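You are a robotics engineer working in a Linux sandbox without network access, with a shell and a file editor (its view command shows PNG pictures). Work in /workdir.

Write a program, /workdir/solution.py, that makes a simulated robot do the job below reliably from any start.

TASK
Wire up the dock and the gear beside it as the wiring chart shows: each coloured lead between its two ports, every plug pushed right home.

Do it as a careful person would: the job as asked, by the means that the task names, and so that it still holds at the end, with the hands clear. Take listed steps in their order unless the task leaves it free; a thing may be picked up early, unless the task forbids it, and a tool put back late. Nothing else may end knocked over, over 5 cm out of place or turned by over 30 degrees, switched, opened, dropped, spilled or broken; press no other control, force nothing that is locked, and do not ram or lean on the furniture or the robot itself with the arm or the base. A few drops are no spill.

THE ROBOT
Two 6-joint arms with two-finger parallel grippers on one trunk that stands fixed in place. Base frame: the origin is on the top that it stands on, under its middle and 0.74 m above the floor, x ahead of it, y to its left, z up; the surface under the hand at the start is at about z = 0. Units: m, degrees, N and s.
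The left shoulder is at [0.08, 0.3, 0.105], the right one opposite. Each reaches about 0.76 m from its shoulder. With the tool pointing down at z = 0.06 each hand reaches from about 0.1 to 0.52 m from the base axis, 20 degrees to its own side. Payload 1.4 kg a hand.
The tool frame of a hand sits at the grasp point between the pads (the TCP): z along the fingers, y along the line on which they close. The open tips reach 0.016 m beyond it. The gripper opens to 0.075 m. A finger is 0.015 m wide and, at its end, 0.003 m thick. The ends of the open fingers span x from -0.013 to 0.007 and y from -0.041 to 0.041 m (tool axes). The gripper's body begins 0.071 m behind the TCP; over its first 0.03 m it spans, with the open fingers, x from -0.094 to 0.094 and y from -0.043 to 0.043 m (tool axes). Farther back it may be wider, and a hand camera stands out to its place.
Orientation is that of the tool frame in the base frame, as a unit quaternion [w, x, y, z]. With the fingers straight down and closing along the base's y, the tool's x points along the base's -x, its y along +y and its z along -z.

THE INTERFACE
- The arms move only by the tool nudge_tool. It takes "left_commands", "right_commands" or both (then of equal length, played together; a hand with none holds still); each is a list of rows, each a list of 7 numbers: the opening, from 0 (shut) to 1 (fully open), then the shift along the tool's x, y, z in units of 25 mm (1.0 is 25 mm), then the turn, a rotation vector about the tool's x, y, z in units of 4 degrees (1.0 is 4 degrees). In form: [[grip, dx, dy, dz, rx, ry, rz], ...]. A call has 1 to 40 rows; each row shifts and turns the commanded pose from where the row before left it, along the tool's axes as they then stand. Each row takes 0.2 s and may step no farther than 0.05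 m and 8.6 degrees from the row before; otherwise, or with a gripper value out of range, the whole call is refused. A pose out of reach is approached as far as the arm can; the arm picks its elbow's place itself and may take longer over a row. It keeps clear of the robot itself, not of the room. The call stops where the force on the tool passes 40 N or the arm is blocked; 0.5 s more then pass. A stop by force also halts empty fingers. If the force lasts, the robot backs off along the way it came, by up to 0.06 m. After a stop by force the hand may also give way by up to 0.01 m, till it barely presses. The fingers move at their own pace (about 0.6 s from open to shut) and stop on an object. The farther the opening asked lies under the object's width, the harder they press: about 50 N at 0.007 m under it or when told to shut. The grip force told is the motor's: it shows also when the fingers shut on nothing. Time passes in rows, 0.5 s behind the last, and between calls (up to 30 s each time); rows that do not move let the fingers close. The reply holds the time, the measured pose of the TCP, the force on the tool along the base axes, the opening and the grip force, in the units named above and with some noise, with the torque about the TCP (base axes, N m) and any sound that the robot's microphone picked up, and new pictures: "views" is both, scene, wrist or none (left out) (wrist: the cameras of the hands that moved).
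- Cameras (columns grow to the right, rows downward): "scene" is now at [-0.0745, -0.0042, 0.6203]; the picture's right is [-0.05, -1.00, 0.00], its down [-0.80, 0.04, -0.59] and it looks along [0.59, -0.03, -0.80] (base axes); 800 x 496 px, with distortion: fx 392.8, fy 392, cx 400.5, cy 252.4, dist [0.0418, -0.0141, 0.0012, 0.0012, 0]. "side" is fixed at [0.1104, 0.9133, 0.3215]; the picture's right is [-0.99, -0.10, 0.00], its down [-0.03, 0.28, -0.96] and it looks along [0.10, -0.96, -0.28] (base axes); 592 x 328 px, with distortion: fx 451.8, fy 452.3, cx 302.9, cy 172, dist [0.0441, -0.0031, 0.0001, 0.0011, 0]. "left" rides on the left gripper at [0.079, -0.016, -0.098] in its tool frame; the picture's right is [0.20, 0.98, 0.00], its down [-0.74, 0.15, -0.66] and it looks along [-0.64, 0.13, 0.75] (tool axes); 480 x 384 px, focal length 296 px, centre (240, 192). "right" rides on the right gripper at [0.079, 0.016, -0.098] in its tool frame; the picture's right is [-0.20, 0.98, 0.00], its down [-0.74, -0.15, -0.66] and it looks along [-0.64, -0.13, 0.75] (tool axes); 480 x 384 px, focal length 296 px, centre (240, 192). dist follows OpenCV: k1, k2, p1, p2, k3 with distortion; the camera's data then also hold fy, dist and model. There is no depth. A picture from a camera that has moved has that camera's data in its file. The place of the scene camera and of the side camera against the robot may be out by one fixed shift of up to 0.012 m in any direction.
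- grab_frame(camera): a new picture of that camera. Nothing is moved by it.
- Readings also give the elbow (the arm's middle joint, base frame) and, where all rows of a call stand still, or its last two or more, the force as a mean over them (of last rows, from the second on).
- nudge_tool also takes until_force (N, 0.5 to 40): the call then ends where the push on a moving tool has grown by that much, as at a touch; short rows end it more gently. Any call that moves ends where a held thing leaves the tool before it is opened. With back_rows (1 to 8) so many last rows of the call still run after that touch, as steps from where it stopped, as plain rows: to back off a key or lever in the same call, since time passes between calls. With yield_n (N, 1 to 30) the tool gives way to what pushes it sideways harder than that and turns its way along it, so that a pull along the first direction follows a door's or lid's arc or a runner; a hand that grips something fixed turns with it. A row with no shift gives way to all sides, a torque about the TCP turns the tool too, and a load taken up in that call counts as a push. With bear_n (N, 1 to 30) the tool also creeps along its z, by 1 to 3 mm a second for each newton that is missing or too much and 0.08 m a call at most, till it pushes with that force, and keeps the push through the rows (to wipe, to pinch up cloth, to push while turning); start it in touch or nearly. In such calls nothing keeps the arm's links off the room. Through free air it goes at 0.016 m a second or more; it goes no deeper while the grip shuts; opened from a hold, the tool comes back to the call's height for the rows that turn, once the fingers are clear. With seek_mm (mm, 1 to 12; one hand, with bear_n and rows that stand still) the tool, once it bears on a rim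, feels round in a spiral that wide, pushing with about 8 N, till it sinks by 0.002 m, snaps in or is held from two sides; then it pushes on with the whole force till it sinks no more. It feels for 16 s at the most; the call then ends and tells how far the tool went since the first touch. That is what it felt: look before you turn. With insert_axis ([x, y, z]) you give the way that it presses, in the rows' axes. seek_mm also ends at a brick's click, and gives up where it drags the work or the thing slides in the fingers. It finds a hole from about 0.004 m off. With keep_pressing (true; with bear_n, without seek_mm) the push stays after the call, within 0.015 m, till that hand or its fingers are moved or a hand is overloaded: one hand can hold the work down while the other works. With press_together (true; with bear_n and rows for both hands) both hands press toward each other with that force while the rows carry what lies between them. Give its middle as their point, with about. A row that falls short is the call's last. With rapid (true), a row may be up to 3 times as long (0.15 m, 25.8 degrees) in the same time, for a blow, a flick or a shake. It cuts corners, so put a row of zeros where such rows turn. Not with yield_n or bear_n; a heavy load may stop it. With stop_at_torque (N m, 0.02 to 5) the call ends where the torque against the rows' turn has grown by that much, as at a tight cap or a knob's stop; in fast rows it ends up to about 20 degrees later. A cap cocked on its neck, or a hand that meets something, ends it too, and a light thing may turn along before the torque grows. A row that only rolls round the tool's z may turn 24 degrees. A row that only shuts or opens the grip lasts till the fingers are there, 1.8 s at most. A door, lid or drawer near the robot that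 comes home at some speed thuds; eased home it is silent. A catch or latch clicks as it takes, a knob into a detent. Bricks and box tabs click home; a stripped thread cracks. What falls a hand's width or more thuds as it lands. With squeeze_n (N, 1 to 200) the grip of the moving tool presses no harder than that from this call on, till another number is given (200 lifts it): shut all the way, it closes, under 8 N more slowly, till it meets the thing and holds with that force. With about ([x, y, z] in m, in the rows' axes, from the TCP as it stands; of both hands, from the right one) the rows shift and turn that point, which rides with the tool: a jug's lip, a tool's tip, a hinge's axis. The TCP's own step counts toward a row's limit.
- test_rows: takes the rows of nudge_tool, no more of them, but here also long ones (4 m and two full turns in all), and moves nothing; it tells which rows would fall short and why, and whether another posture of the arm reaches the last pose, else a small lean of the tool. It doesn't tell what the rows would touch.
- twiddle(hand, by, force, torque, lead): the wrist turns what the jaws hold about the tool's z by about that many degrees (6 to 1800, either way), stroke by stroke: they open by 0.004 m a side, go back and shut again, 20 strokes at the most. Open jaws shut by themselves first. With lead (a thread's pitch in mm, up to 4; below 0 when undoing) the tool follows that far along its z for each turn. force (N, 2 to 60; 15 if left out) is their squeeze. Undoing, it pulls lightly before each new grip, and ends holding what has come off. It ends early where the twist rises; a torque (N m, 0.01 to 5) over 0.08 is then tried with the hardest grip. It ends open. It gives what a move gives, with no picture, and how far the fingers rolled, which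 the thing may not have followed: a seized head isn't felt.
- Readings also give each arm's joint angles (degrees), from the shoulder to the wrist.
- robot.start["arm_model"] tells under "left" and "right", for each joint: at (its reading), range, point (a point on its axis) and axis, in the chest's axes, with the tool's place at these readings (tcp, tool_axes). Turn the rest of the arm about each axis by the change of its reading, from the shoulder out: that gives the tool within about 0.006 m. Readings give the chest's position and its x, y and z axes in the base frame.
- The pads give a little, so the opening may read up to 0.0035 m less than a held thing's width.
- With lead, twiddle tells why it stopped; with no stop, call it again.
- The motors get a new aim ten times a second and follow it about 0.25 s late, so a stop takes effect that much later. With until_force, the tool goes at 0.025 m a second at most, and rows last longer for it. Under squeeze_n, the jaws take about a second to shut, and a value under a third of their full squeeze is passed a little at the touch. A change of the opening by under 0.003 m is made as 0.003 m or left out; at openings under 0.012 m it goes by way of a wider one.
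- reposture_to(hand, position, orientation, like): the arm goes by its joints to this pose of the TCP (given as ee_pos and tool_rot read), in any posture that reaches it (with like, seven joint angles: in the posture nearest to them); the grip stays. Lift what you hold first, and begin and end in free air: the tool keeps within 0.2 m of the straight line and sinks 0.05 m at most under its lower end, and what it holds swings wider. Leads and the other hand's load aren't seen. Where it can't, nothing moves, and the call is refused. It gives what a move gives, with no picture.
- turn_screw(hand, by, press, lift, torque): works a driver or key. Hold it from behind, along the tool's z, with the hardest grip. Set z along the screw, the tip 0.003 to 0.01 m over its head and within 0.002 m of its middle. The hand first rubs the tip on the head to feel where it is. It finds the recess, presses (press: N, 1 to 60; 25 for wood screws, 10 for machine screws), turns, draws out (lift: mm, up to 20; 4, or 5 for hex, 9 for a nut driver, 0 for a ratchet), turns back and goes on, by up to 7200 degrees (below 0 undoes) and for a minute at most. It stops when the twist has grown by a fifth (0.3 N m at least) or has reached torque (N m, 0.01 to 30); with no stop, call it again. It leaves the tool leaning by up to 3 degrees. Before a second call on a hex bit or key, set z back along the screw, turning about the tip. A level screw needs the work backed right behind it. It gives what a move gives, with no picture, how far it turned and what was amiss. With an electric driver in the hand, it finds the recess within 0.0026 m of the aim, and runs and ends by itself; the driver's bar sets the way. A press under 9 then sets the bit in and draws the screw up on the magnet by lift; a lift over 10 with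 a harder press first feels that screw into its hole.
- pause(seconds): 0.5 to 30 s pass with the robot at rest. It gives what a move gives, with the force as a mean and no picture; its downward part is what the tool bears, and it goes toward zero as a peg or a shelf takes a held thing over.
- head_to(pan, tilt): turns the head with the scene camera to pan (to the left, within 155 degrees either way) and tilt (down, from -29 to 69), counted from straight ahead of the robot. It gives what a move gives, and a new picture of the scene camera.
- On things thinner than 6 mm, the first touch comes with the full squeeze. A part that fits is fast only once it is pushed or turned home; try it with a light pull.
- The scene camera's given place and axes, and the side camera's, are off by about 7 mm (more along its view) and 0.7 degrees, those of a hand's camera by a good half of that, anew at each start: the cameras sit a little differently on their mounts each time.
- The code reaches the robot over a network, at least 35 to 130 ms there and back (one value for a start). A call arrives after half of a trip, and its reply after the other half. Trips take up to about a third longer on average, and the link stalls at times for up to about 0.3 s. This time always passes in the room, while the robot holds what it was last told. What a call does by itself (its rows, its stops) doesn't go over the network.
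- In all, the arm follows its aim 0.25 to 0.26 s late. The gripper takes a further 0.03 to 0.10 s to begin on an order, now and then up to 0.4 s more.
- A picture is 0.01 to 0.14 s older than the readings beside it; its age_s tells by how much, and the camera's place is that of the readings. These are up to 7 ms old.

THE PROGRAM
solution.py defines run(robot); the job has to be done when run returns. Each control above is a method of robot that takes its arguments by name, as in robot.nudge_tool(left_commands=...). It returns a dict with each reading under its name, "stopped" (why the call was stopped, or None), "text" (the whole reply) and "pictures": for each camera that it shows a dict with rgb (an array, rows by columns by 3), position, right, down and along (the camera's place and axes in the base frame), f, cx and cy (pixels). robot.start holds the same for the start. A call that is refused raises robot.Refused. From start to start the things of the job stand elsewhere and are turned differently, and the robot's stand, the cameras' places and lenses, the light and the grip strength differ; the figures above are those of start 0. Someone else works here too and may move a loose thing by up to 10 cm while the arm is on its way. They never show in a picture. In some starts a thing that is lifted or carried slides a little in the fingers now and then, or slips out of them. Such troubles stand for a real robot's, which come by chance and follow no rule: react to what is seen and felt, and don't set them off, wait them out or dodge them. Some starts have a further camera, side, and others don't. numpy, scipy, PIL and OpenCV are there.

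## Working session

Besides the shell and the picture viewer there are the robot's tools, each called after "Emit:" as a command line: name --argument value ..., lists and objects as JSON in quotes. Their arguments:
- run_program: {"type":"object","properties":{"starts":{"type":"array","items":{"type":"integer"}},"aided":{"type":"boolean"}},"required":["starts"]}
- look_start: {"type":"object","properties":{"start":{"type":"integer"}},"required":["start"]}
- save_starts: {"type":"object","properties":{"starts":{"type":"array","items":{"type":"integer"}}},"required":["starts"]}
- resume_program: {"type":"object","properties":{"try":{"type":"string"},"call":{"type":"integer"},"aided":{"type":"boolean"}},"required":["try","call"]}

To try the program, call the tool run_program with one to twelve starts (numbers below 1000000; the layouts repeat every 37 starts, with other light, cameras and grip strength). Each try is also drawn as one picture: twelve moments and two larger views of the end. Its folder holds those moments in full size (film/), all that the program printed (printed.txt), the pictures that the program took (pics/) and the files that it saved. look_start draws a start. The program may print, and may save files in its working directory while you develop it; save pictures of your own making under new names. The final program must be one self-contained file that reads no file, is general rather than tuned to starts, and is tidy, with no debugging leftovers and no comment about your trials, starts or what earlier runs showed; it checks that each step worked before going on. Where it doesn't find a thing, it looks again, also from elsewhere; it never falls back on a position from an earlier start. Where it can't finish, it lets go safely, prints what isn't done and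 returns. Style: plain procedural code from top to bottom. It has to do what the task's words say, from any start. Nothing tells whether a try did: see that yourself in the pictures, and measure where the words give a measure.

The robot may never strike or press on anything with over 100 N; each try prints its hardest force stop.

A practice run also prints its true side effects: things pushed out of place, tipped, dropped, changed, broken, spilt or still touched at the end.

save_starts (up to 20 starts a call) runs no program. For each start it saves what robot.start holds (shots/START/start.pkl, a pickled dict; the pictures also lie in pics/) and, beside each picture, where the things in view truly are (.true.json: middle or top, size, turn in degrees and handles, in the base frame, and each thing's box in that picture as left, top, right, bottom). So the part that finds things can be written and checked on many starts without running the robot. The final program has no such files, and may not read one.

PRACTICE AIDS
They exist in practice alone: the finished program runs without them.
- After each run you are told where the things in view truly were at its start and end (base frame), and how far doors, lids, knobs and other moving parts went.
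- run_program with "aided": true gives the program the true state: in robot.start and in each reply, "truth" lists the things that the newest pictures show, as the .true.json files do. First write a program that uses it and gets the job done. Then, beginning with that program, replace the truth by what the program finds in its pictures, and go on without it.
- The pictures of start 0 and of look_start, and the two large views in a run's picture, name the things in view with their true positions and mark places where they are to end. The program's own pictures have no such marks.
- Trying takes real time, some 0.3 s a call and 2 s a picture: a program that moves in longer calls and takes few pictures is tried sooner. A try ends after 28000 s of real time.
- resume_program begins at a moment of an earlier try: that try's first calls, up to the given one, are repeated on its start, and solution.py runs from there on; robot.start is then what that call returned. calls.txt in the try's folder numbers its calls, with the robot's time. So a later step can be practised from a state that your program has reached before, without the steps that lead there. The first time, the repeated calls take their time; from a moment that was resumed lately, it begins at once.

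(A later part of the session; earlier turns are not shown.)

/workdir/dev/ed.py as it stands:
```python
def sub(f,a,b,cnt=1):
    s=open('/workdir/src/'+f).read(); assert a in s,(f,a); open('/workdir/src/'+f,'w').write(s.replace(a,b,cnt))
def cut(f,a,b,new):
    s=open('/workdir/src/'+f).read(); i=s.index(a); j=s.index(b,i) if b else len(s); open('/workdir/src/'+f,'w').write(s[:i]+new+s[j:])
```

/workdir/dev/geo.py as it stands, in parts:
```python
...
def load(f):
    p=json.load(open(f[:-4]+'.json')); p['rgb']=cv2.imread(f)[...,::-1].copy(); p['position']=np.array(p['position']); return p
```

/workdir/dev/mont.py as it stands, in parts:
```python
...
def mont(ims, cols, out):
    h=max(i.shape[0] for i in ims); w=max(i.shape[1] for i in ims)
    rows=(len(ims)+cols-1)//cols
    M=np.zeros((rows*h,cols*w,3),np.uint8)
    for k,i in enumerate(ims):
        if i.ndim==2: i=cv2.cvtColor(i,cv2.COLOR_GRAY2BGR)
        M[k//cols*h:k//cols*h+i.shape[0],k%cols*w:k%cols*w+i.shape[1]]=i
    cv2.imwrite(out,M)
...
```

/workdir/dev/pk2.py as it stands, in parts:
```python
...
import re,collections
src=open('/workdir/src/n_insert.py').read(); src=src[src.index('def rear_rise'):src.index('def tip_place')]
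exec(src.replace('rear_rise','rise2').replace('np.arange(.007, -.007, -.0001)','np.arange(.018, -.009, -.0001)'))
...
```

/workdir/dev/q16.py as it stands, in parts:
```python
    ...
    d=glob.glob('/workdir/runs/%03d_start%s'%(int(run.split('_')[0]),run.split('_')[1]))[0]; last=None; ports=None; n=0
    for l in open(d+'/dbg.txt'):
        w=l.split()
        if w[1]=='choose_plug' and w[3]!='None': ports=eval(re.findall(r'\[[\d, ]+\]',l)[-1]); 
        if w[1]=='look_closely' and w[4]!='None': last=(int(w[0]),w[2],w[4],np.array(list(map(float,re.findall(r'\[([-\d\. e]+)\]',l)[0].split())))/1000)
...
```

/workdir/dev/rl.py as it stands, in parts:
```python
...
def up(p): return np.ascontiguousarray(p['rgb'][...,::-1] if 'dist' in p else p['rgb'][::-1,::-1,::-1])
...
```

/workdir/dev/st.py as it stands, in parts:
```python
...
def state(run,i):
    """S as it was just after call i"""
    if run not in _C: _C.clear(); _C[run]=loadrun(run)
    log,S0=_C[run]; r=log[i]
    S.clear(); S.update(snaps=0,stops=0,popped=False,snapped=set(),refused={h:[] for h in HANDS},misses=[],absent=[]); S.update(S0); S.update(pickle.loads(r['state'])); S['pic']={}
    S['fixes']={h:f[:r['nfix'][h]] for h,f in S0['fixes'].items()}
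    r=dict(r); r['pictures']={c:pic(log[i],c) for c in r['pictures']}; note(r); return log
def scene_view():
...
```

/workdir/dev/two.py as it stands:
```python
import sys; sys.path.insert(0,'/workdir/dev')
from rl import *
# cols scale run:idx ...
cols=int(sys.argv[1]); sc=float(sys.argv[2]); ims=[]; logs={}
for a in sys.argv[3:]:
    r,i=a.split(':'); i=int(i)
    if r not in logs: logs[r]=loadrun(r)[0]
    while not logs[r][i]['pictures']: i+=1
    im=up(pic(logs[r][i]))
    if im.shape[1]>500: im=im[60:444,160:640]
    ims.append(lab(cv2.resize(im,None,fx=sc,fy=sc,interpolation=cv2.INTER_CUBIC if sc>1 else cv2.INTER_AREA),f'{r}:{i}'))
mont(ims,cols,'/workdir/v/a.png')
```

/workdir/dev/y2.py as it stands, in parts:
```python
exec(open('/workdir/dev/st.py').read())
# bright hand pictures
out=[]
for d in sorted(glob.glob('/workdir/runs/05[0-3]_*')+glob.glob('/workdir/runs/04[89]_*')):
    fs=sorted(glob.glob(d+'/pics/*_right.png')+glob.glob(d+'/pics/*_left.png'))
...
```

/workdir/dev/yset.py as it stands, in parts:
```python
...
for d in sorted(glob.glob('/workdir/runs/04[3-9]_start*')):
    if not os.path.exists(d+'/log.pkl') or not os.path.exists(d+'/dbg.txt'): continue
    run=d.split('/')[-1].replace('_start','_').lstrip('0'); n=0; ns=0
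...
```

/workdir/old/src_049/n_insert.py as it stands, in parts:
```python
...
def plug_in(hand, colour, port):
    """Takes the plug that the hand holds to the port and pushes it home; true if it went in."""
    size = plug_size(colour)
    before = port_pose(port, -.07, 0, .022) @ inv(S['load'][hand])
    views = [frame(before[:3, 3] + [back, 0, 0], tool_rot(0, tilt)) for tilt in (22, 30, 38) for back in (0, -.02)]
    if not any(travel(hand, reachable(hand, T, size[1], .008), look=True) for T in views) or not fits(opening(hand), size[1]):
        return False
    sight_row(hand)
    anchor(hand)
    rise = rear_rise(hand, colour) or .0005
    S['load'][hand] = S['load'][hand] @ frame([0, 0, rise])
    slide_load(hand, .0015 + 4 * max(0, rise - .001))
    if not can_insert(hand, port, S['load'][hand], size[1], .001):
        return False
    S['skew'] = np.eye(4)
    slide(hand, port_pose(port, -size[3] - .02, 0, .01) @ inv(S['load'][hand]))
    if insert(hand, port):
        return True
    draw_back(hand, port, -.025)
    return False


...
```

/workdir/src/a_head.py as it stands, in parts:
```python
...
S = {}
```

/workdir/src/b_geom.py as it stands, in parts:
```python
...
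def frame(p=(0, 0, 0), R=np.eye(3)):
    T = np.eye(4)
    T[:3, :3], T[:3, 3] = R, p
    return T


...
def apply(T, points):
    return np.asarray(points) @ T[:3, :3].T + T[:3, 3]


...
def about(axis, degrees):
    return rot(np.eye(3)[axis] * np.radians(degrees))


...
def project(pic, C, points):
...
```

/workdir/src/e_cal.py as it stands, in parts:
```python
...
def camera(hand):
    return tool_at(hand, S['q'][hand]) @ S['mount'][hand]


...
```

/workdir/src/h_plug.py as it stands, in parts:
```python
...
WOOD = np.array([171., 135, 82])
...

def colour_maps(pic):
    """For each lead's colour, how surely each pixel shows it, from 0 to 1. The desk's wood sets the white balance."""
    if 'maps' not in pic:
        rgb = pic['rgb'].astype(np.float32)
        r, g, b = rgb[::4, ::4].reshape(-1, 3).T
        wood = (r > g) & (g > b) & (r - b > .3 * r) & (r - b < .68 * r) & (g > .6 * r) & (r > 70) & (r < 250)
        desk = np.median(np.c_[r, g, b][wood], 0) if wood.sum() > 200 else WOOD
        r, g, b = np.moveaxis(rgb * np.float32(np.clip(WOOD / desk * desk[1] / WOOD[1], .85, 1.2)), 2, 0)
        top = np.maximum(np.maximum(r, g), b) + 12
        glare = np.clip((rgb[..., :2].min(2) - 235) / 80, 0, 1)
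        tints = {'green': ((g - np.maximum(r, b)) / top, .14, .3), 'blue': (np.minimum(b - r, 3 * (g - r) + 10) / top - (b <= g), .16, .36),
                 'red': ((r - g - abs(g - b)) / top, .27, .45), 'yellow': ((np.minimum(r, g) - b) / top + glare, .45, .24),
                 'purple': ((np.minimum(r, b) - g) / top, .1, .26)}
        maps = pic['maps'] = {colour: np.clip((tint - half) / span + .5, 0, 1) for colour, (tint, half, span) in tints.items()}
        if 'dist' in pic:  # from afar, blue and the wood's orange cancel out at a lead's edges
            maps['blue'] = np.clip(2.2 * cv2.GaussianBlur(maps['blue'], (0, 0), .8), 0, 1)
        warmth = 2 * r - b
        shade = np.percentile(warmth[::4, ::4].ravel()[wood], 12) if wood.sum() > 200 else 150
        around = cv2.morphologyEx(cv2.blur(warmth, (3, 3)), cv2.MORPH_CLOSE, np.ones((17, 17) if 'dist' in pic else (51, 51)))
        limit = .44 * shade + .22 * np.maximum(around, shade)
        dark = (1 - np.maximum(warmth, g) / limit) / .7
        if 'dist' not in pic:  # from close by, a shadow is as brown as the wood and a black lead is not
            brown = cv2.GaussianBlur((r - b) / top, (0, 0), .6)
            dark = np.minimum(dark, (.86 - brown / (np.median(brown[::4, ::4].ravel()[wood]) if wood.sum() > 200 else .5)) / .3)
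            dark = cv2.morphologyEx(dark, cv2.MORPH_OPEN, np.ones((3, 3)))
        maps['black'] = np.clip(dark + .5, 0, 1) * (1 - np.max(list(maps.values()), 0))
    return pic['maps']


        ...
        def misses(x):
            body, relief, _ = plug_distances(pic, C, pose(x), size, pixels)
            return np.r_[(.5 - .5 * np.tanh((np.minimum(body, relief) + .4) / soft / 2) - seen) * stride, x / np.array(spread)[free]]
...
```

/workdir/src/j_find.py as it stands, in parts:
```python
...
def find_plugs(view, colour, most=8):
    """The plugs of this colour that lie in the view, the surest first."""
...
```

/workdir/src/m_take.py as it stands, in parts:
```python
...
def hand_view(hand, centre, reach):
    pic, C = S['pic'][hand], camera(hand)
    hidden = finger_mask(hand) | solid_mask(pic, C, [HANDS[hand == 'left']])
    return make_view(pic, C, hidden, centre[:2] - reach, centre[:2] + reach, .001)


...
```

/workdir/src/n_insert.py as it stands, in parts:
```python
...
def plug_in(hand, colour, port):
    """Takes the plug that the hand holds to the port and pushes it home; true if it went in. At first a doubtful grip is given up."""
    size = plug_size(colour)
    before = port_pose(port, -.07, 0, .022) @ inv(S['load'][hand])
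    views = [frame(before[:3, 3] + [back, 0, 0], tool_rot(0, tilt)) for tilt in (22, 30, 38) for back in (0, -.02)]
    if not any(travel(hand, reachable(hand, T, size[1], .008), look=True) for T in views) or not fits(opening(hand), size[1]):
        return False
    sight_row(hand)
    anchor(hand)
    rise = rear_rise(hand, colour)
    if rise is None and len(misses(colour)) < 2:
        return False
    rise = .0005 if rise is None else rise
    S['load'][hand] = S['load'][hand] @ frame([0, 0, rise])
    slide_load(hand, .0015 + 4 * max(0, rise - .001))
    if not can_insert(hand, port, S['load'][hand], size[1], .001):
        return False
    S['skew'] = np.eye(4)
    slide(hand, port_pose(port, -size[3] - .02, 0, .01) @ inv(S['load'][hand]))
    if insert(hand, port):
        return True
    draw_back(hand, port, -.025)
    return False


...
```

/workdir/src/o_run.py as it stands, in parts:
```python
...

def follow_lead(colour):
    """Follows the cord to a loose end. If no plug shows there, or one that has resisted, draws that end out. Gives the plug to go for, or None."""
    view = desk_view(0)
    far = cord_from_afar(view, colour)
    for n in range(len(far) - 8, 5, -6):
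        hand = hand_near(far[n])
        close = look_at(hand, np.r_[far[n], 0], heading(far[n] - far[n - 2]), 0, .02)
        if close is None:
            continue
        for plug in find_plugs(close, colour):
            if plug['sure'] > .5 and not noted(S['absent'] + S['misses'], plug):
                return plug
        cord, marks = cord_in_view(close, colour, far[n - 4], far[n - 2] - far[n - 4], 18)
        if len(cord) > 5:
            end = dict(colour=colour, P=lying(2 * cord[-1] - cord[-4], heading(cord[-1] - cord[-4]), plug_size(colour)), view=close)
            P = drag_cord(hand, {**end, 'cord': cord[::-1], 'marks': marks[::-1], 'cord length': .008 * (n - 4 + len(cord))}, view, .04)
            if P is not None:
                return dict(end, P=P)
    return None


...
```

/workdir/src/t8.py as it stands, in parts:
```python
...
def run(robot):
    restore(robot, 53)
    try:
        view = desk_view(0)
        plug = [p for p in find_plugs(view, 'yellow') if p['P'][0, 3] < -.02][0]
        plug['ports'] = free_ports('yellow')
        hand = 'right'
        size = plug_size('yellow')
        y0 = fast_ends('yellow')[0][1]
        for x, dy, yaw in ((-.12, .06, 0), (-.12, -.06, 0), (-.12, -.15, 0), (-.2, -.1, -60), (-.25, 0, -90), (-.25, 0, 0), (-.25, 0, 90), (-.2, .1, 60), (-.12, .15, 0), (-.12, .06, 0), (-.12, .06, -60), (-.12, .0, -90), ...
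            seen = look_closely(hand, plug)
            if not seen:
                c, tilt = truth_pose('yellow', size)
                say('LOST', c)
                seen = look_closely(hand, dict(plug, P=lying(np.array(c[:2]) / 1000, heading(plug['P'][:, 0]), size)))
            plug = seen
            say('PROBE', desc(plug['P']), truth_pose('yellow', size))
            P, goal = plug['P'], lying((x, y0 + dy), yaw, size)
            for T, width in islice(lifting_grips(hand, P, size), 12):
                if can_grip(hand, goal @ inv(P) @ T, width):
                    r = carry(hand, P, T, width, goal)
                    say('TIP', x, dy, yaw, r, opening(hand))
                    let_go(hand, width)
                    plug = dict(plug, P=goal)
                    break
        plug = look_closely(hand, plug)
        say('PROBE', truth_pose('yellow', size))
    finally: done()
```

View /workdir/v/a.png

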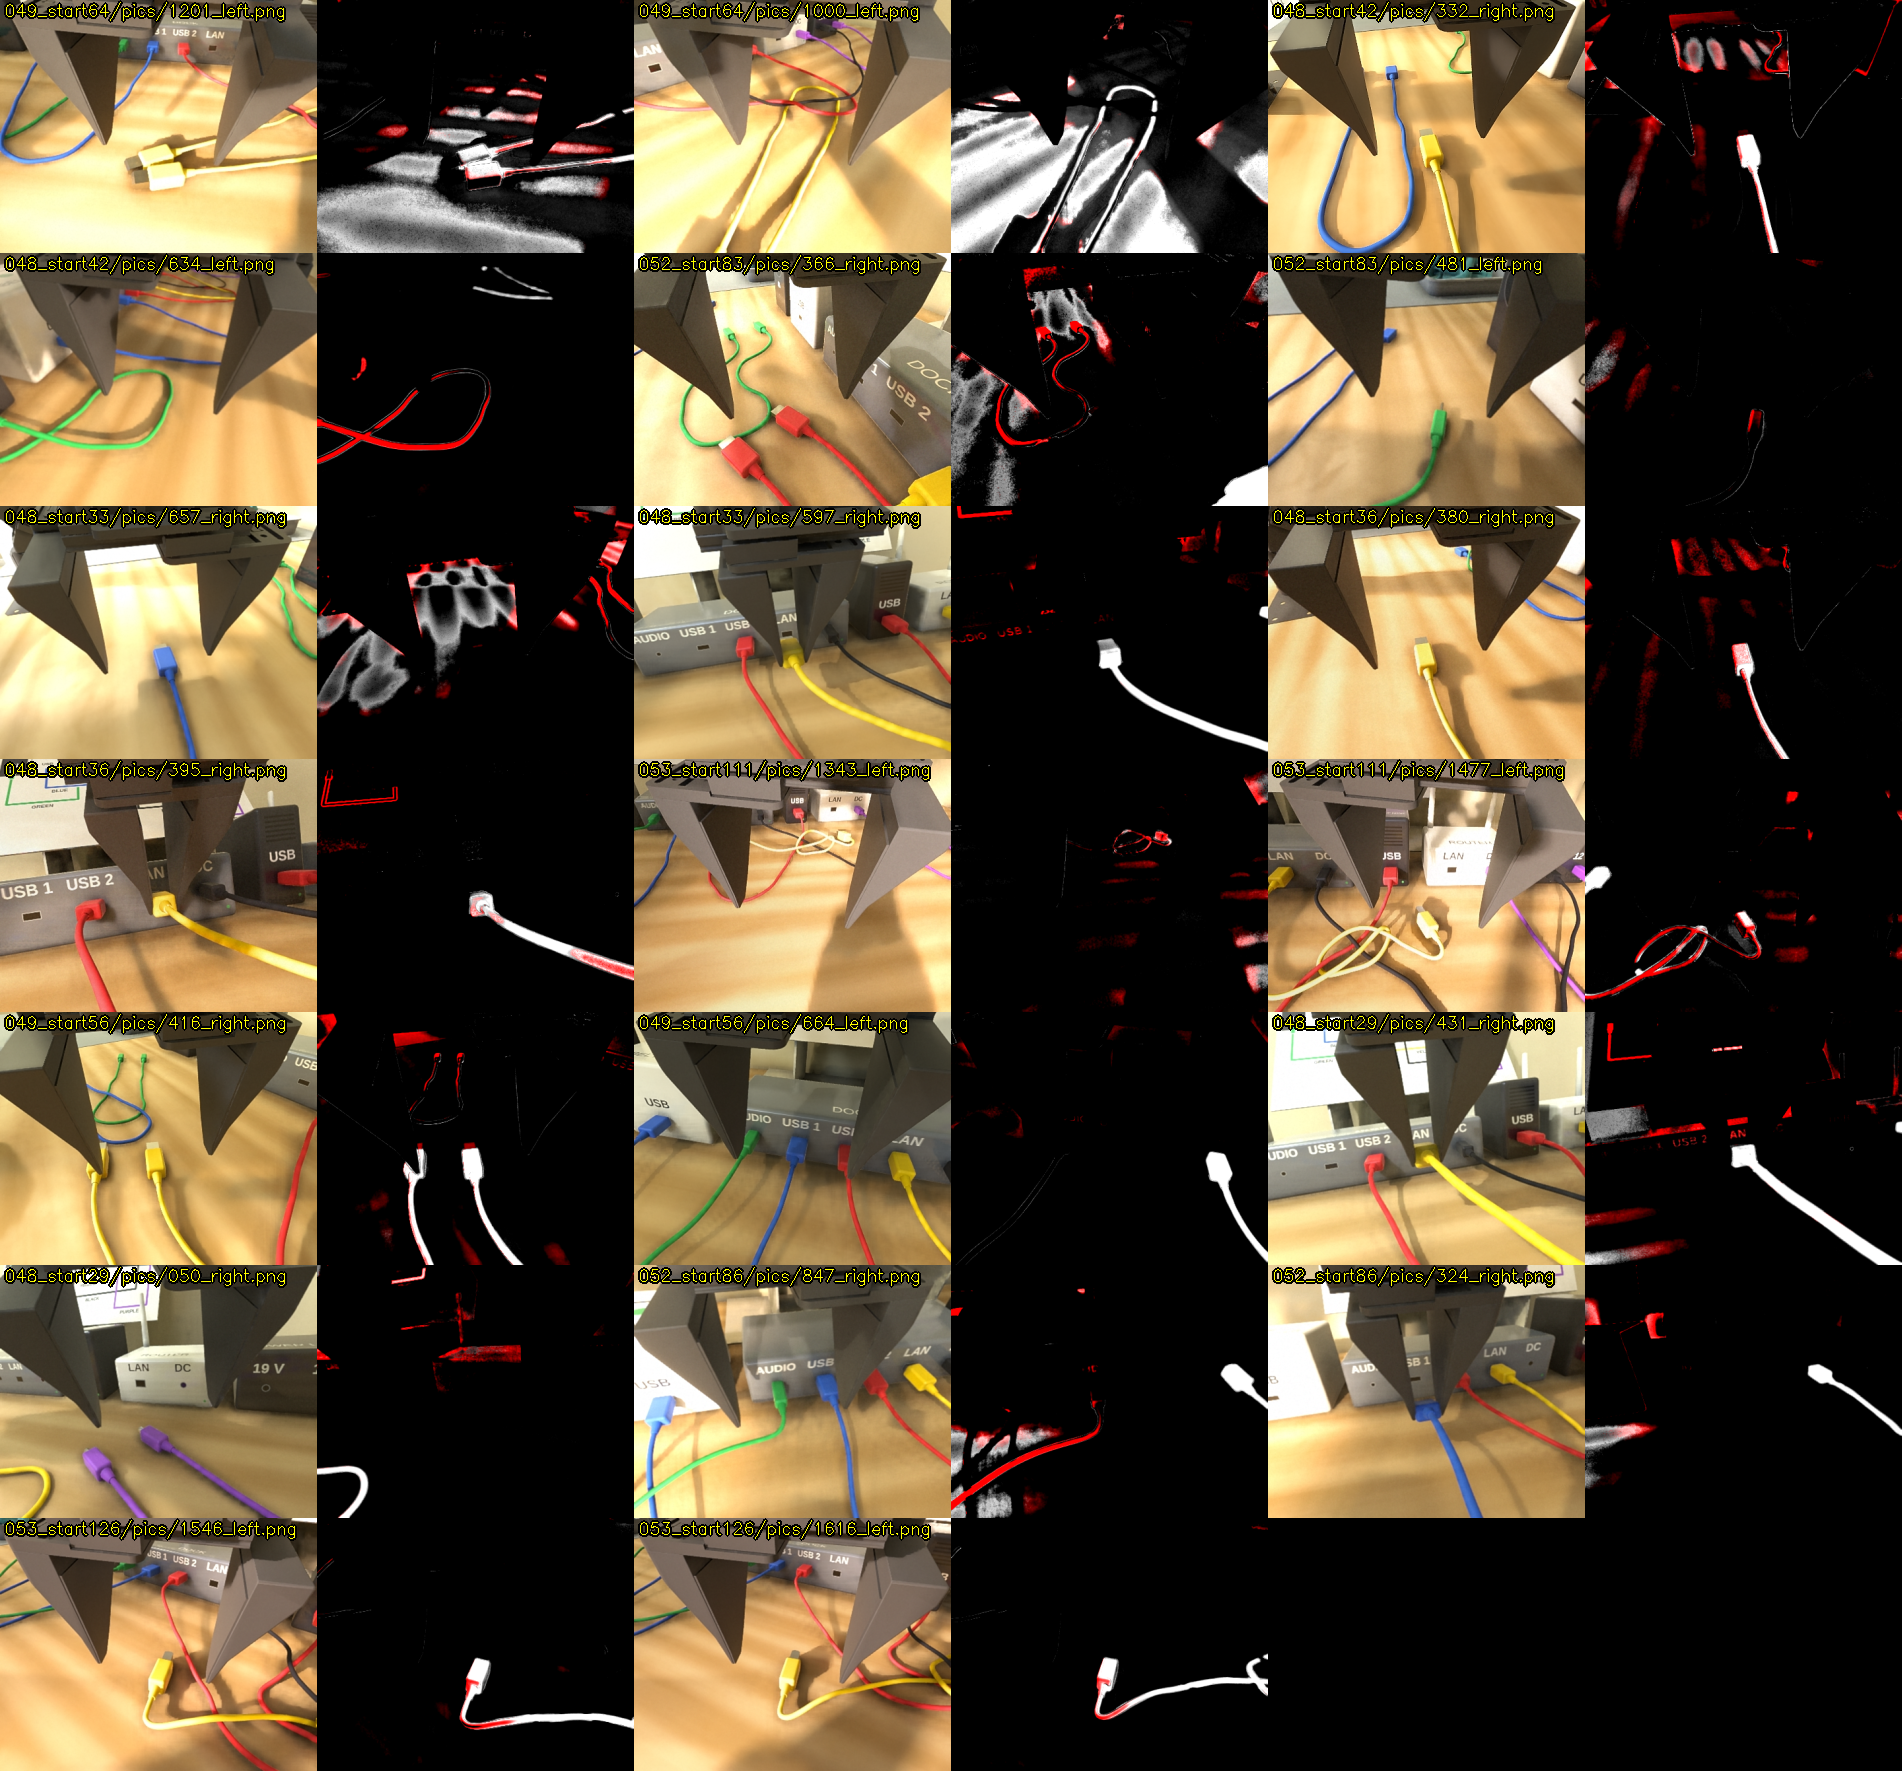

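```bash
cd /workdir; cat > dev/y4.py <<'E'
exec(open('/workdir/dev/st.py').read())
import re
D=[]
for d in sorted(glob.glob('/workdir/runs/05[0-3]_*')+glob.glob('/workdir/runs/04[6-9]_*')):
    run=d.split('/')[-1].replace('_start','_').lstrip('0')
    if not os.path.exists(d+'/log.pkl'): continue
    last=None; n=0
    for l in open(d+'/dbg.txt'):
        w=l.split()
        if len(w)<3: continue
        m=re.search(r'-> (\w+) \[([-\d\. ]+)\] yaw ([-\d\.]+)',l)
        if w[1] in('choose_plug','look_closely','follow_lead') and m: last=(m.group(1),np.array(list(map(float,m.group(2).split())))/1000,float(m.group(3)))
        if w[1]=='look_closely' and last and last[0]=='yellow' and last[1][0]<0:
            i=int(w[0]); ok=bool(m)
            try: log=state(run,i)
            except Exception as e: break
            if w[2] not in log[i]['pictures']: continue
            rgb=S['pic'][w[2]]['rgb']; c=project(S['pic'][w[2]],camera(w[2]),last[1])[0].astype(int)
            patch=rgb[max(c[1]-40,0):c[1]+40,max(c[0]-40,0):c[0]+40]
            if patch.size==0 or (patch[...,1]>215).mean()<.01 or n>=8: continue
            n+=1
            v=hand_view(w[2],last[1],.12); v['pic'].pop('maps',None)
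            D.append(dict(tag='%s:%d'%(run,i),view=v,place=last[1],yaw=last[2],ok=ok)); W=S['wiring']
pickle.dump((D,W),open('/workdir/dev/yset2.pkl','wb')); print(len(D),sum(e['ok'] for e in D))
E
time python3 dev/y4.py; rm dev/yset.pkl
```

```text
99 91
real	0m6.600s
user	0m5.961s
sys	0m0.696s
```

```bash
cd /workdir; cat > dev/y5.py <<'E'
exec(open('/workdir/dev/st.py').read())
D,S['wiring']=pickle.load(open('/workdir/dev/yset2.pkl','rb'))
def pale(rgb,lo=.76,up_=.12,win=61):
    r,g,b=np.moveaxis(cv2.GaussianBlur(np.float32(rgb),(0,0),.7),2,0)
    hue=(g-b)/(np.maximum(r-b,0)+4)
    around=cv2.medianBlur(np.uint8(np.clip(hue,0,1)*255),win)/255
    return np.float32(np.clip(np.min([(hue-np.maximum(lo,around+up_))/.16,(g-190)/32,(g-b-17)/10,(r-g+15)/10],0)+.5,0,1))
def noglare(p):
    rgb=p['rgb'].astype(np.float32); r, g, b = rgb[::4, ::4].reshape(-1, 3).T
    wood = (r > g) & (g > b) & (r - b > .3 * r) & (r - b < .68 * r) & (g > .6 * r) & (r > 70) & (r < 250)
    desk = np.median(np.c_[r, g, b][wood], 0) if wood.sum() > 200 else WOOD
    r, g, b = np.moveaxis(rgb * np.float32(np.clip(WOOD / desk * desk[1] / WOOD[1], .85, 1.2)), 2, 0)
    top = np.maximum(np.maximum(r, g), b) + 12
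    return np.clip(((np.minimum(r, g) - b) / top-.45)/.24+.5,0,1)
V={'old':lambda p,m:m,'old+pale':lambda p,m:np.maximum(m,pale(p['rgb'])),'nog+pale':lambda p,m:np.maximum(noglare(p),pale(p['rgb'])),'old+pale2':lambda p,m:np.maximum(m,pale(p['rgb'],.72,.12,81)),'nog+pale2':lambda p,m:np.maximum(noglare(p),pale(p['rgb'],.72,.12,81))}
if __name__=='__main__':
  R=[]
  for e in D:
    v=e['view']; p=v['pic']; m=colour_maps(p)['yellow']; row=[]
    for k,f in V.items():
        p['maps']['yellow']=f(p,m); F=[q for q in find_plugs(v,'yellow',4) if np.linalg.norm(q['P'][:2,3]-e['place'][:2])<.03]
        row.append((F[0]['sure'],np.linalg.norm(F[0]['P'][:2,3]-e['place'][:2])*1000) if F else (0,0))
    R.append(row)
    if np.ptp([r[0] for r in row])>.08 or min(r[0] for r in row)<.55: print(e['tag'],e['ok'],' '.join('%.2f(%.0f)'%r for r in row))
  print(list(V),np.mean(R,0)[:,0],(np.array(R)[...,0]<.55).sum(0))
E
time python3 dev/y5.py
```

```text
46_1:231 True 0.69(0) 0.98(2) 0.98(2) 1.04(2) 1.04(2)
46_1:273 True 0.69(0) 0.81(2) 0.81(2) 0.82(2) 0.82(2)
46_14:730 True 1.10(0) 1.05(0) 1.05(0) 1.02(1) 1.02(1)
46_18:222 True 1.05(0) 0.98(0) 0.98(0) 0.96(1) 0.96(1)
46_18:254 True 1.11(0) 1.08(0) 1.08(0) 1.00(1) 1.00(1)
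46_24:290 True 1.12(0) 0.94(2) 0.94(2) 0.92(3) 0.92(3)
46_24:322 True 1.06(0) 0.97(1) 0.97(1) 0.96(2) 0.96(2)
46_25:256 True 1.09(0) 0.93(2) 0.93(2) 0.93(2) 0.93(2)
46_3:294 True 0.96(0) 0.89(1) 0.89(1) 0.80(1) 0.80(1)
46_3:304 True 0.97(0) 0.86(1) 0.86(1) 0.79(2) 0.79(2)
46_3:372 True 1.00(0) 0.91(2) 0.91(2) 0.91(2) 0.91(2)
48_1:274 True 0.74(0) 0.97(2) 0.97(2) 1.00(2) 1.00(2)
48_1:371 True 0.87(0) 0.73(6) 0.73(6) 0.73(6) 0.73(6)
48_1:390 True 0.79(0) 0.71(0) 0.71(0) 0.70(0) 0.70(0)
48_33:375 True 1.05(0) 0.93(2) 0.93(2) 0.90(3) 0.90(3)
48_36:265 True 0.54(0) 1.03(3) 1.03(3) 1.07(3) 1.07(3)
48_36:297 True 0.68(0) 1.04(2) 1.04(2) 1.06(2) 1.06(2)
48_37:328 True 0.89(0) 1.10(2) 1.10(2) 1.10(2) 1.10(2)
48_37:369 True 0.82(0) 1.04(3) 1.04(3) 1.01(3) 1.01(3)
48_42:256 True 0.96(0) 1.09(1) 1.09(1) 1.08(1) 1.08(1)
48_63:210 True 1.07(0) 1.04(0) 1.04(0) 0.98(1) 0.98(1)
49_49:174 True 1.10(0) 0.95(2) 0.95(2) 0.96(2) 0.96(2)
49_49:207 True 1.09(0) 0.90(3) 0.90(3) 0.90(3) 0.90(3)
49_56:361 True 1.07(0) 0.99(1) 0.99(1) 0.95(1) 0.95(1)
49_64:600 False 0.00(0) 0.52(9) 0.52(10) 0.43(10) 0.43(10)
49_64:719 False 0.47(11) 0.42(10) 0.44(10) 0.00(0) 0.00(0)
49_64:730 False 0.00(0) 0.00(0) 0.00(0) 0.00(0) 0.00(0)
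49_64:779 False 0.00(0) 0.00(0) 0.00(0) 0.00(0) 0.00(0)
49_64:948 False 0.00(0) 0.00(0) 0.00(0) 0.00(0) 0.00(0)
49_64:1024 False 0.00(0) 0.00(0) 0.00(0) 0.00(0) 0.00(0)
49_64:1180 False 0.00(0) 0.54(16) 0.56(16) 0.54(16) 0.58(16)
49_64:1333 False 0.00(0) 0.00(0) 0.00(0) 0.00(0) 0.00(0)
49_71:282 True 0.99(0) 1.11(1) 1.11(1) 1.11(1) 1.11(1)
51_64:612 True 0.90(0) 1.07(0) 1.07(0) 1.09(1) 1.09(1)
51_64:645 True 0.98(0) 1.11(1) 1.11(1) 1.11(1) 1.11(1)
51_64:664 True 0.52(0) 1.02(3) 1.02(3) 1.06(3) 1.06(3)
52_100:168 True 1.09(0) 0.98(1) 0.98(1) 0.96(1) 0.96(1)
52_109:244 True 1.11(0) 1.08(0) 1.08(0) 1.00(0) 1.00(0)
52_74:274 True 0.96(0) 0.86(1) 0.86(1) 0.80(1) 0.80(1)
52_74:288 True 1.12(0) 0.98(0) 0.98(0) 0.96(1) 0.96(1)
52_81:191 True 1.02(0) 0.93(2) 0.93(2) 0.95(3) 0.95(3)
52_83:233 True 1.11(0) 0.94(2) 0.94(2) 0.92(2) 0.92(2)
52_83:265 True 1.13(0) 1.10(1) 1.10(1) 1.04(1) 1.04(1)
52_86:126 True 0.99(0) 0.90(1) 0.90(1) 0.90(2) 0.90(2)
52_93:370 True 1.00(0) 1.10(1) 1.10(1) 1.10(1) 1.10(1)
53_111:333 True 0.54(0) 0.72(1) 0.72(1) 0.76(1) 0.76(1)
53_111:340 True 0.49(0) 0.76(0) 0.76(0) 0.80(0) 0.80(0)
53_111:348 True 0.56(0) 0.78(1) 0.78(1) 0.83(1) 0.83(1)
53_111:359 True 0.55(0) 0.45(1) 0.45(1) 0.46(1) 0.46(1)
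53_111:366 True 0.65(0) 0.90(0) 0.90(0) 0.88(0) 0.87(0)
53_117:295 True 1.04(0) 0.93(1) 0.93(1) 0.93(2) 0.93(2)
53_118:341 True 0.99(0) 0.90(1) 0.90(1) 0.90(2) 0.90(2)
53_122:210 True 1.04(0) 0.90(3) 0.90(3) 0.91(3) 0.91(3)
53_123:164 True 1.04(0) 0.92(1) 0.92(1) 0.92(1) 0.92(1)
53_123:196 True 1.05(0) 0.96(1) 0.96(1) 0.95(1) 0.95(1)
53_126:192 True 0.97(0) 1.11(1) 1.11(1) 1.14(1) 1.14(1)
53_126:547 True 0.55(0) 0.54(0) 0.54(0) 0.53(1) 0.53(1)
53_126:848 True 0.60(0) 1.10(0) 1.10(0) 1.12(0) 1.12(0)
53_145:371 True 1.14(0) 1.04(1) 1.04(1) 1.01(1) 1.01(1)
['old', 'old+pale', 'nog+pale', 'old+pale2', 'nog+pale2'] [0.8723 0.8965 0.8971 0.8869 0.8875] [13 10  9 10  9]
real	1m26.794s
user	1m26.755s
sys	0m0.204s
```

```bash
cd /workdir; cat > dev/y6.py <<'E'
__name__='x'
exec(open('/workdir/dev/y5.py').read())
ims=[]
for e in D:
    if e['tag'] in sys.argv[1:]:
        v=e['view']; p=v['pic']; m=colour_maps(p)['yellow']; n=pale(p['rgb']); P=frame(e['place'],about(2,e['yaw']))
        u,w=project(p,v['C'],apply(P,[-.012,0,0]))[0].astype(int); u=np.clip(u,50,430); w=np.clip(w,55,329); sl=np.s_[w-55:w+55,u-50:u+50]
        tip=project(p,v['C'],apply(P,[[.006,0,.004],[-.014,0,.007],[-.028,0,.004]])).astype(int)
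        print(e['tag'],[p['rgb'][y-1:y+2,x-1:x+2].reshape(-1,3).mean(0).astype(int) for x,y in tip])
        z=lambda a:cv2.resize(np.ascontiguousarray(a[sl][::-1,::-1]),None,fx=2.4,fy=2.4,interpolation=cv2.INTER_CUBIC)
        ims+=[lab(z(p['rgb'][...,::-1]),e['tag']),z(np.uint8(np.dstack([m,m,np.maximum(m,n)])*255))]
mont(ims,8,'/workdir/v/a.png')
E
rm -f v/a.png; python3 dev/y6.py 46_24:290 49_49:207 52_83:233 48_1:371 46_3:304 52_74:288 53_122:210 48_33:375 48_36:265 51_64:664 53_126:848 46_1:231 48_37:328 53_111:340 49_64:719 49_64:779
```

```text
46_1:231 [array([254, 254, 253]), array([242, 223, 113]), array([190, 161,  37])]
46_24:290 [array([252, 245, 193]), array([254, 236,  68]), array([231, 181,  32])]
46_3:304 [array([221, 206, 156]), array([254, 241,  37]), array([191,  68,  38])]
48_1:371 [array([230, 234, 206]), array([174, 155,  48]), array([132,  45,  33])]
48_33:375 [array([227, 220, 173]), array([237, 209,  65]), array([184, 150,  22])]
48_36:265 [array([182, 161, 118]), array([246, 228,  95]), array([197, 157,  23])]
48_37:328 [array([160, 142,  98]), array([254, 248, 105]), array([201, 160,  25])]
49_49:207 [array([212, 216, 177]), array([221, 198,  57]), array([163, 139,  17])]
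49_64:719 [array([253, 233, 162]), array([217, 175,  46]), array([150, 108,   0])]
49_64:779 [array([254, 253, 164]), array([100,  89,  74]), array([105,  91,  74])]
51_64:664 [array([155, 136,  90]), array([245, 233, 115]), array([167, 127,  10])]
52_74:288 [array([210, 194, 139]), array([246, 209,  35]), array([183, 148,  14])]
52_83:233 [array([254, 254, 222]), array([255, 254, 112]), array([235, 192,  36])]
53_111:340 [array([127, 107,  91]), array([246, 211,  64]), array([246, 223, 135])]
53_122:210 [array([218, 216, 166]), array([234, 213,  65]), array([174, 148,  14])]
53_126:848 [array([120, 105,  79]), array([223, 174,   6]), array([213, 163,  17])]
```

View /workdir/v/a.png

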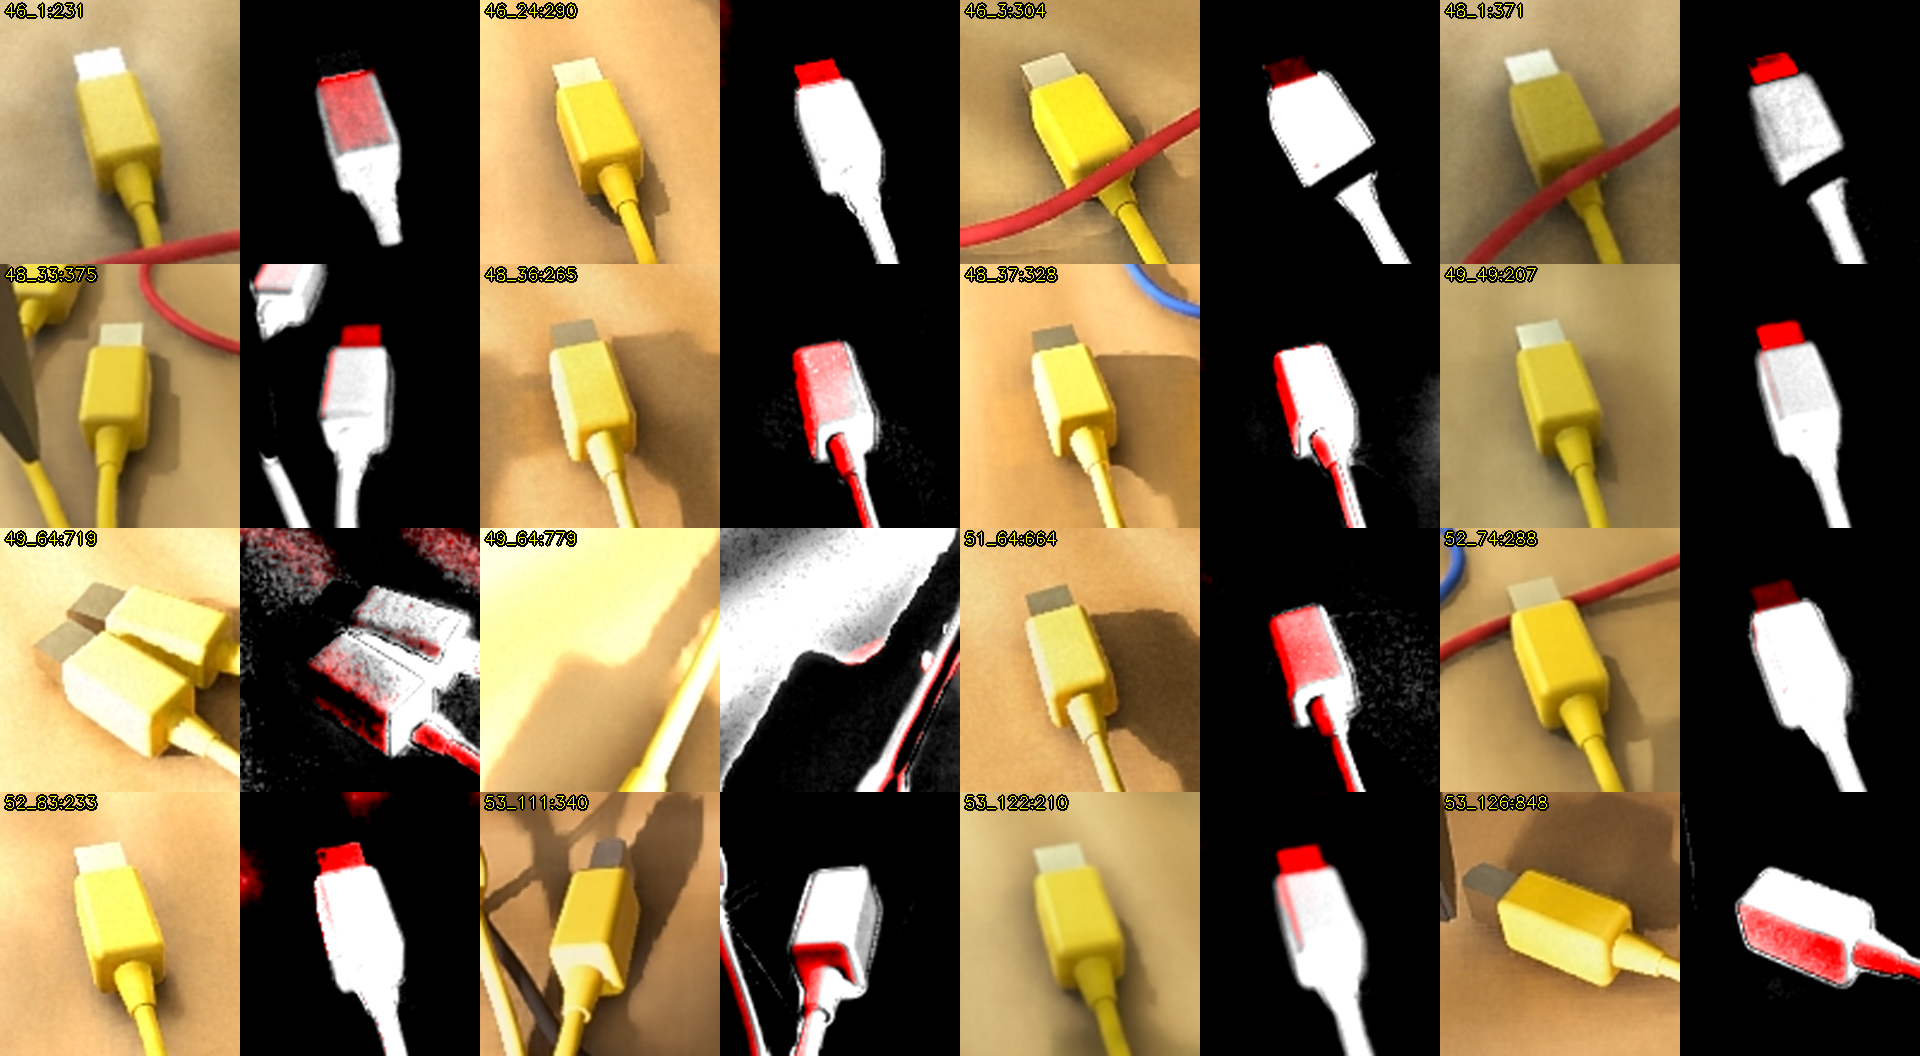

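```bash
cd /workdir; sed -i 's|(g-b-17)/10|(g-b-sat)/16|; s|def pale(rgb,lo=.76,up_=.12,win=61)|def pale(rgb,lo=.76,up_=.12,win=61,sat=60)|' dev/y5.py; python3 - <<'E'
import re
s=open('/workdir/dev/y5.py').read()
s=re.sub(r"V=\{.*\n","V={'old':lambda p,m:m,'old+pale':lambda p,m:np.maximum(m,pale(p['rgb'])),'nog+pale':lambda p,m:np.maximum(noglare(p),pale(p['rgb'])),'nog+pale2':lambda p,m:np.maximum(noglare(p),pale(p['rgb'],.72,.1,81)),'nog+pale3':lambda p,m:np.maximum(noglare(p),pale(p['rgb'],.74,.1,61,52))}\n",s)
open('/workdir/dev/y5.py','w').write(s)
E
python3 dev/y5.py
```

```text
46_1:231 True 0.69(0) 0.97(1) 0.97(1) 1.05(1) 1.04(1)
46_1:273 True 0.69(0) 0.79(1) 0.79(1) 0.79(1) 0.79(1)
46_18:254 True 1.11(0) 1.08(0) 1.08(0) 1.00(1) 1.04(0)
46_24:290 True 1.12(0) 1.09(1) 1.09(1) 1.10(1) 0.99(1)
46_24:322 True 1.06(0) 1.04(1) 1.05(1) 1.06(1) 0.97(1)
46_3:294 True 0.96(0) 0.97(1) 0.97(1) 0.96(1) 0.83(1)
46_3:304 True 0.97(0) 0.95(1) 0.95(1) 0.95(1) 0.82(1)
48_1:274 True 0.74(0) 0.95(1) 0.95(1) 0.98(1) 0.99(1)
48_31:272 True 0.98(0) 1.09(1) 1.08(1) 1.08(2) 1.03(1)
48_33:375 True 1.05(0) 1.06(1) 1.06(1) 1.08(1) 0.98(2)
48_36:265 True 0.54(0) 0.85(1) 0.85(1) 0.86(1) 0.90(2)
48_36:297 True 0.68(0) 0.90(1) 0.89(1) 0.90(1) 0.95(1)
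48_42:256 True 0.96(0) 1.09(1) 1.09(1) 1.08(1) 1.09(1)
48_42:289 True 1.03(0) 1.11(0) 1.11(0) 1.09(0) 1.04(1)
49_48:225 True 0.98(0) 1.07(1) 1.07(1) 1.08(1) 1.01(2)
49_48:259 True 1.03(0) 1.06(1) 1.06(1) 1.07(1) 0.99(2)
49_56:361 True 1.07(0) 0.99(1) 0.99(1) 0.96(1) 0.97(1)
49_64:600 False 0.00(0) 0.36(10) 0.36(10) 0.37(9) 0.45(9)
49_64:719 False 0.47(11) 0.43(10) 0.00(0) 0.37(9) 0.00(0)
49_64:730 False 0.00(0) 0.00(0) 0.00(0) 0.00(0) 0.00(0)
49_64:779 False 0.00(0) 0.00(0) 0.00(0) 0.00(0) 0.00(0)
49_64:948 False 0.00(0) 0.00(0) 0.00(0) 0.00(0) 0.00(0)
49_64:1024 False 0.00(0) 0.00(0) 0.00(0) 0.00(0) 0.00(0)
49_64:1180 False 0.00(0) 0.00(0) 0.00(0) 0.00(0) 0.00(0)
49_64:1333 False 0.00(0) 0.00(0) 0.00(0) 0.00(0) 0.00(0)
49_71:282 True 0.99(0) 1.11(1) 1.11(1) 1.13(1) 1.12(1)
51_64:612 True 0.90(0) 1.02(0) 1.02(0) 1.02(0) 1.08(0)
51_64:645 True 0.98(0) 1.10(1) 1.10(1) 1.11(1) 1.11(1)
51_64:664 True 0.52(0) 0.91(2) 0.91(2) 0.93(2) 0.96(2)
52_100:168 True 1.09(0) 1.07(1) 1.07(1) 1.07(1) 0.99(1)
52_74:274 True 0.96(0) 0.93(1) 0.93(1) 0.91(1) 0.80(1)
52_74:288 True 1.12(0) 1.04(0) 1.04(0) 1.01(1) 0.97(1)
52_81:191 True 1.02(0) 1.05(1) 1.09(1) 1.12(1) 1.10(1)
52_86:126 True 0.99(0) 0.99(1) 1.01(1) 1.04(1) 0.93(1)
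53_111:333 True 0.54(0) 0.65(1) 0.65(1) 0.65(1) 0.69(1)
53_111:340 True 0.49(0) 0.68(0) 0.68(0) 0.70(0) 0.72(0)
53_111:348 True 0.56(0) 0.71(1) 0.71(1) 0.75(1) 0.76(1)
53_111:359 True 0.55(0) 0.45(1) 0.45(1) 0.46(1) 0.46(1)
53_111:366 True 0.65(0) 0.74(0) 0.73(0) 0.74(0) 0.81(0)
53_122:210 True 1.04(0) 1.07(1) 1.07(1) 1.08(1) 0.99(2)
53_122:253 True 0.95(0) 1.06(1) 1.06(1) 1.08(1) 1.05(2)
53_123:196 True 1.05(0) 1.05(0) 1.05(0) 1.06(1) 0.97(1)
53_126:192 True 0.97(0) 1.08(1) 1.08(1) 1.10(1) 1.12(1)
53_126:547 True 0.55(0) 0.54(0) 0.54(0) 0.53(1) 0.53(1)
53_126:848 True 0.60(0) 1.10(0) 1.10(0) 1.11(0) 1.11(0)
['old', 'old+pale', 'nog+pale', 'nog+pale2', 'nog+pale3'] [0.8723 0.9121 0.909  0.917  0.8998] [13 10 10 10 10]
```

```bash
cd /workdir; python3 - <<'E'
exec(open('/workdir/dev/ed.py').read())
sub('h_plug.py','''def colour_maps(pic):''','''def pale_yellow(rgb):
    """How surely each pixel shows a sunlit yellow: bright, and less orange than the wood around it."""
    r, g, b = np.moveaxis(cv2.GaussianBlur(rgb, (0, 0), .7), 2, 0)
    hue = (g - b) / (np.maximum(r - b, 0) + 4)
    around = cv2.medianBlur(np.uint8(np.clip(hue, 0, 1) * 255), 61) / np.float32(255)
    return np.clip(np.min([(hue - np.maximum(.76, around + .12)) / .16, (g - 190) / 32, (g - b - 60) / 16, (r - g + 15) / 10], 0) + .5, 0, 1)


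def colour_maps(pic):''')
sub('h_plug.py','''(0, 0), .8), 0, 1)
''','''(0, 0), .8), 0, 1)
        else:
            maps['yellow'] = np.maximum(maps['yellow'], pale_yellow(rgb))
''')
sub('n_insert.py','''; true if it went in. At first a doubtful grip is given up."""''','''; true if it went in."""''')
sub('n_insert.py','''    if rise is None and len(misses(colour)) < 2:
        return False
''','')
E
W=200 ./lg 53_118 205 264 | head -70; rm -f v/a.png; python3 dev/two.py 3 1.3 53_118:205 53_118:210 53_118:237 53_118:251 53_118:253 53_118:259
```

```text
206 look_at_port 10 -> -0.0005
209 choose_plug -> black [-351.9 -154.9 6.5] yaw 122.3 sure 0.87 [6]
210 look_closely right -> black [-344.6 -160 6.5] yaw 124.7 sure 0.99 clutter 0
210 pass_on right 0 -> None
211 >> right hand out of reach, approached as far as the arm can: row 3 (row 3: the arm would meet the robot's body; short by 0.004 m and 6.0 degrees)
211 take right 0.0115 -> None off [-5.9 60.4 48] F [-3 -3 -2]
213 drag_cord right -> [-344.6 -160 6.5] yaw 124.7
214 look_closely right -> black [-345.1 -160.2 6.5] yaw 125.8 sure 0.99 clutter 0
214 pass_on right 1 -> None
215 >> right hand out of reach, approached as far as the arm can: row 4 (row 4: the arm would meet the robot's body; short by 0.003 m and 5.0 degrees)
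215 take right 0.0154 -> None off [2.7 48.2 46.9] F [-0 -1 -1]
217 drag_cord right -> [-345.1 -160.2 6.5] yaw 125.8
218 look_closely right -> black [-345.1 -160.2 6.5] yaw 125.4 sure 1.03 clutter 0
218 pass_on right 2 -> None
219 >> right hand out of reach, approached as far as the arm can: row 4 (row 4: the arm would meet the robot's body; short by 0.004 m and 8.0 degrees)
219 take right 0.0154 -> None off [-2.3 55.4 50.8] F [-2 -1 -1]
221 drag_cord right -> [-345.1 -160.2 6.5] yaw 125.4
222 look_closely right -> black [-345.6 -160 6.5] yaw 126.1 sure 1.00 clutter 0
222 pass_on right 3 -> None
223 >> right hand out of reach, approached as far as the arm can: row 3 (row 3: the arm would meet the robot's body; short by 0.002 m and 3.0 degrees)
223 take right 0.0155 -> None off [2.3 53.6 47.7] F [-1 -0 0]
225 drag_cord right -> [-345.6 -160 6.5] yaw 126.1
226 look_closely right -> black [-345.6 -159.7 6.5] yaw 125.6 sure 1.00 clutter 0
226 pass_on right 4 -> None
227 >> right hand out of reach, approached as far as the arm can: row 4 (row 4: the arm would meet the robot's body; short by 0.006 m and 8.0 degrees)
227 take right 0.0153 -> None off [-1 63.4 47] F [-1 -0 1]
229 drag_cord right -> [-345.6 -159.7 6.5] yaw 125.6
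230 look_closely right -> black [-345.3 -160.1 6.5] yaw 125.5 sure 1.00 clutter 0
230 pass_on right 5 -> None
230 drag_cord right -> None
235 choose_plug -> black [-350.2 -152.7 6.5] yaw 122.3 sure 0.84 [6]
245 take right 0.0150 -> 0.0024 off [0.1 1.1 0.8] F [-3 2 4]
249 drag_cord right 0.0400 -> [-105.9 -304.4 6.5] yaw -131.8
249 follow_lead black -> black [-105.9 -304.4 6.5] yaw -131.8 sure -1.00
251 look_closely right -> None None
256 choose_plug -> black [-360.8 -161.1 6.5] yaw 156.8 sure 0.86 [6]
259 look_closely left -> black [-358.8 -182.3 6.5] yaw 160.9 sure 0.57 clutter 0
259 pass_on left 2 -> None
259 drag_cord left -> None
264 choose_plug -> yellow [-179.2 -51.7 7] yaw 130.1 sure 0.76 [8]
```

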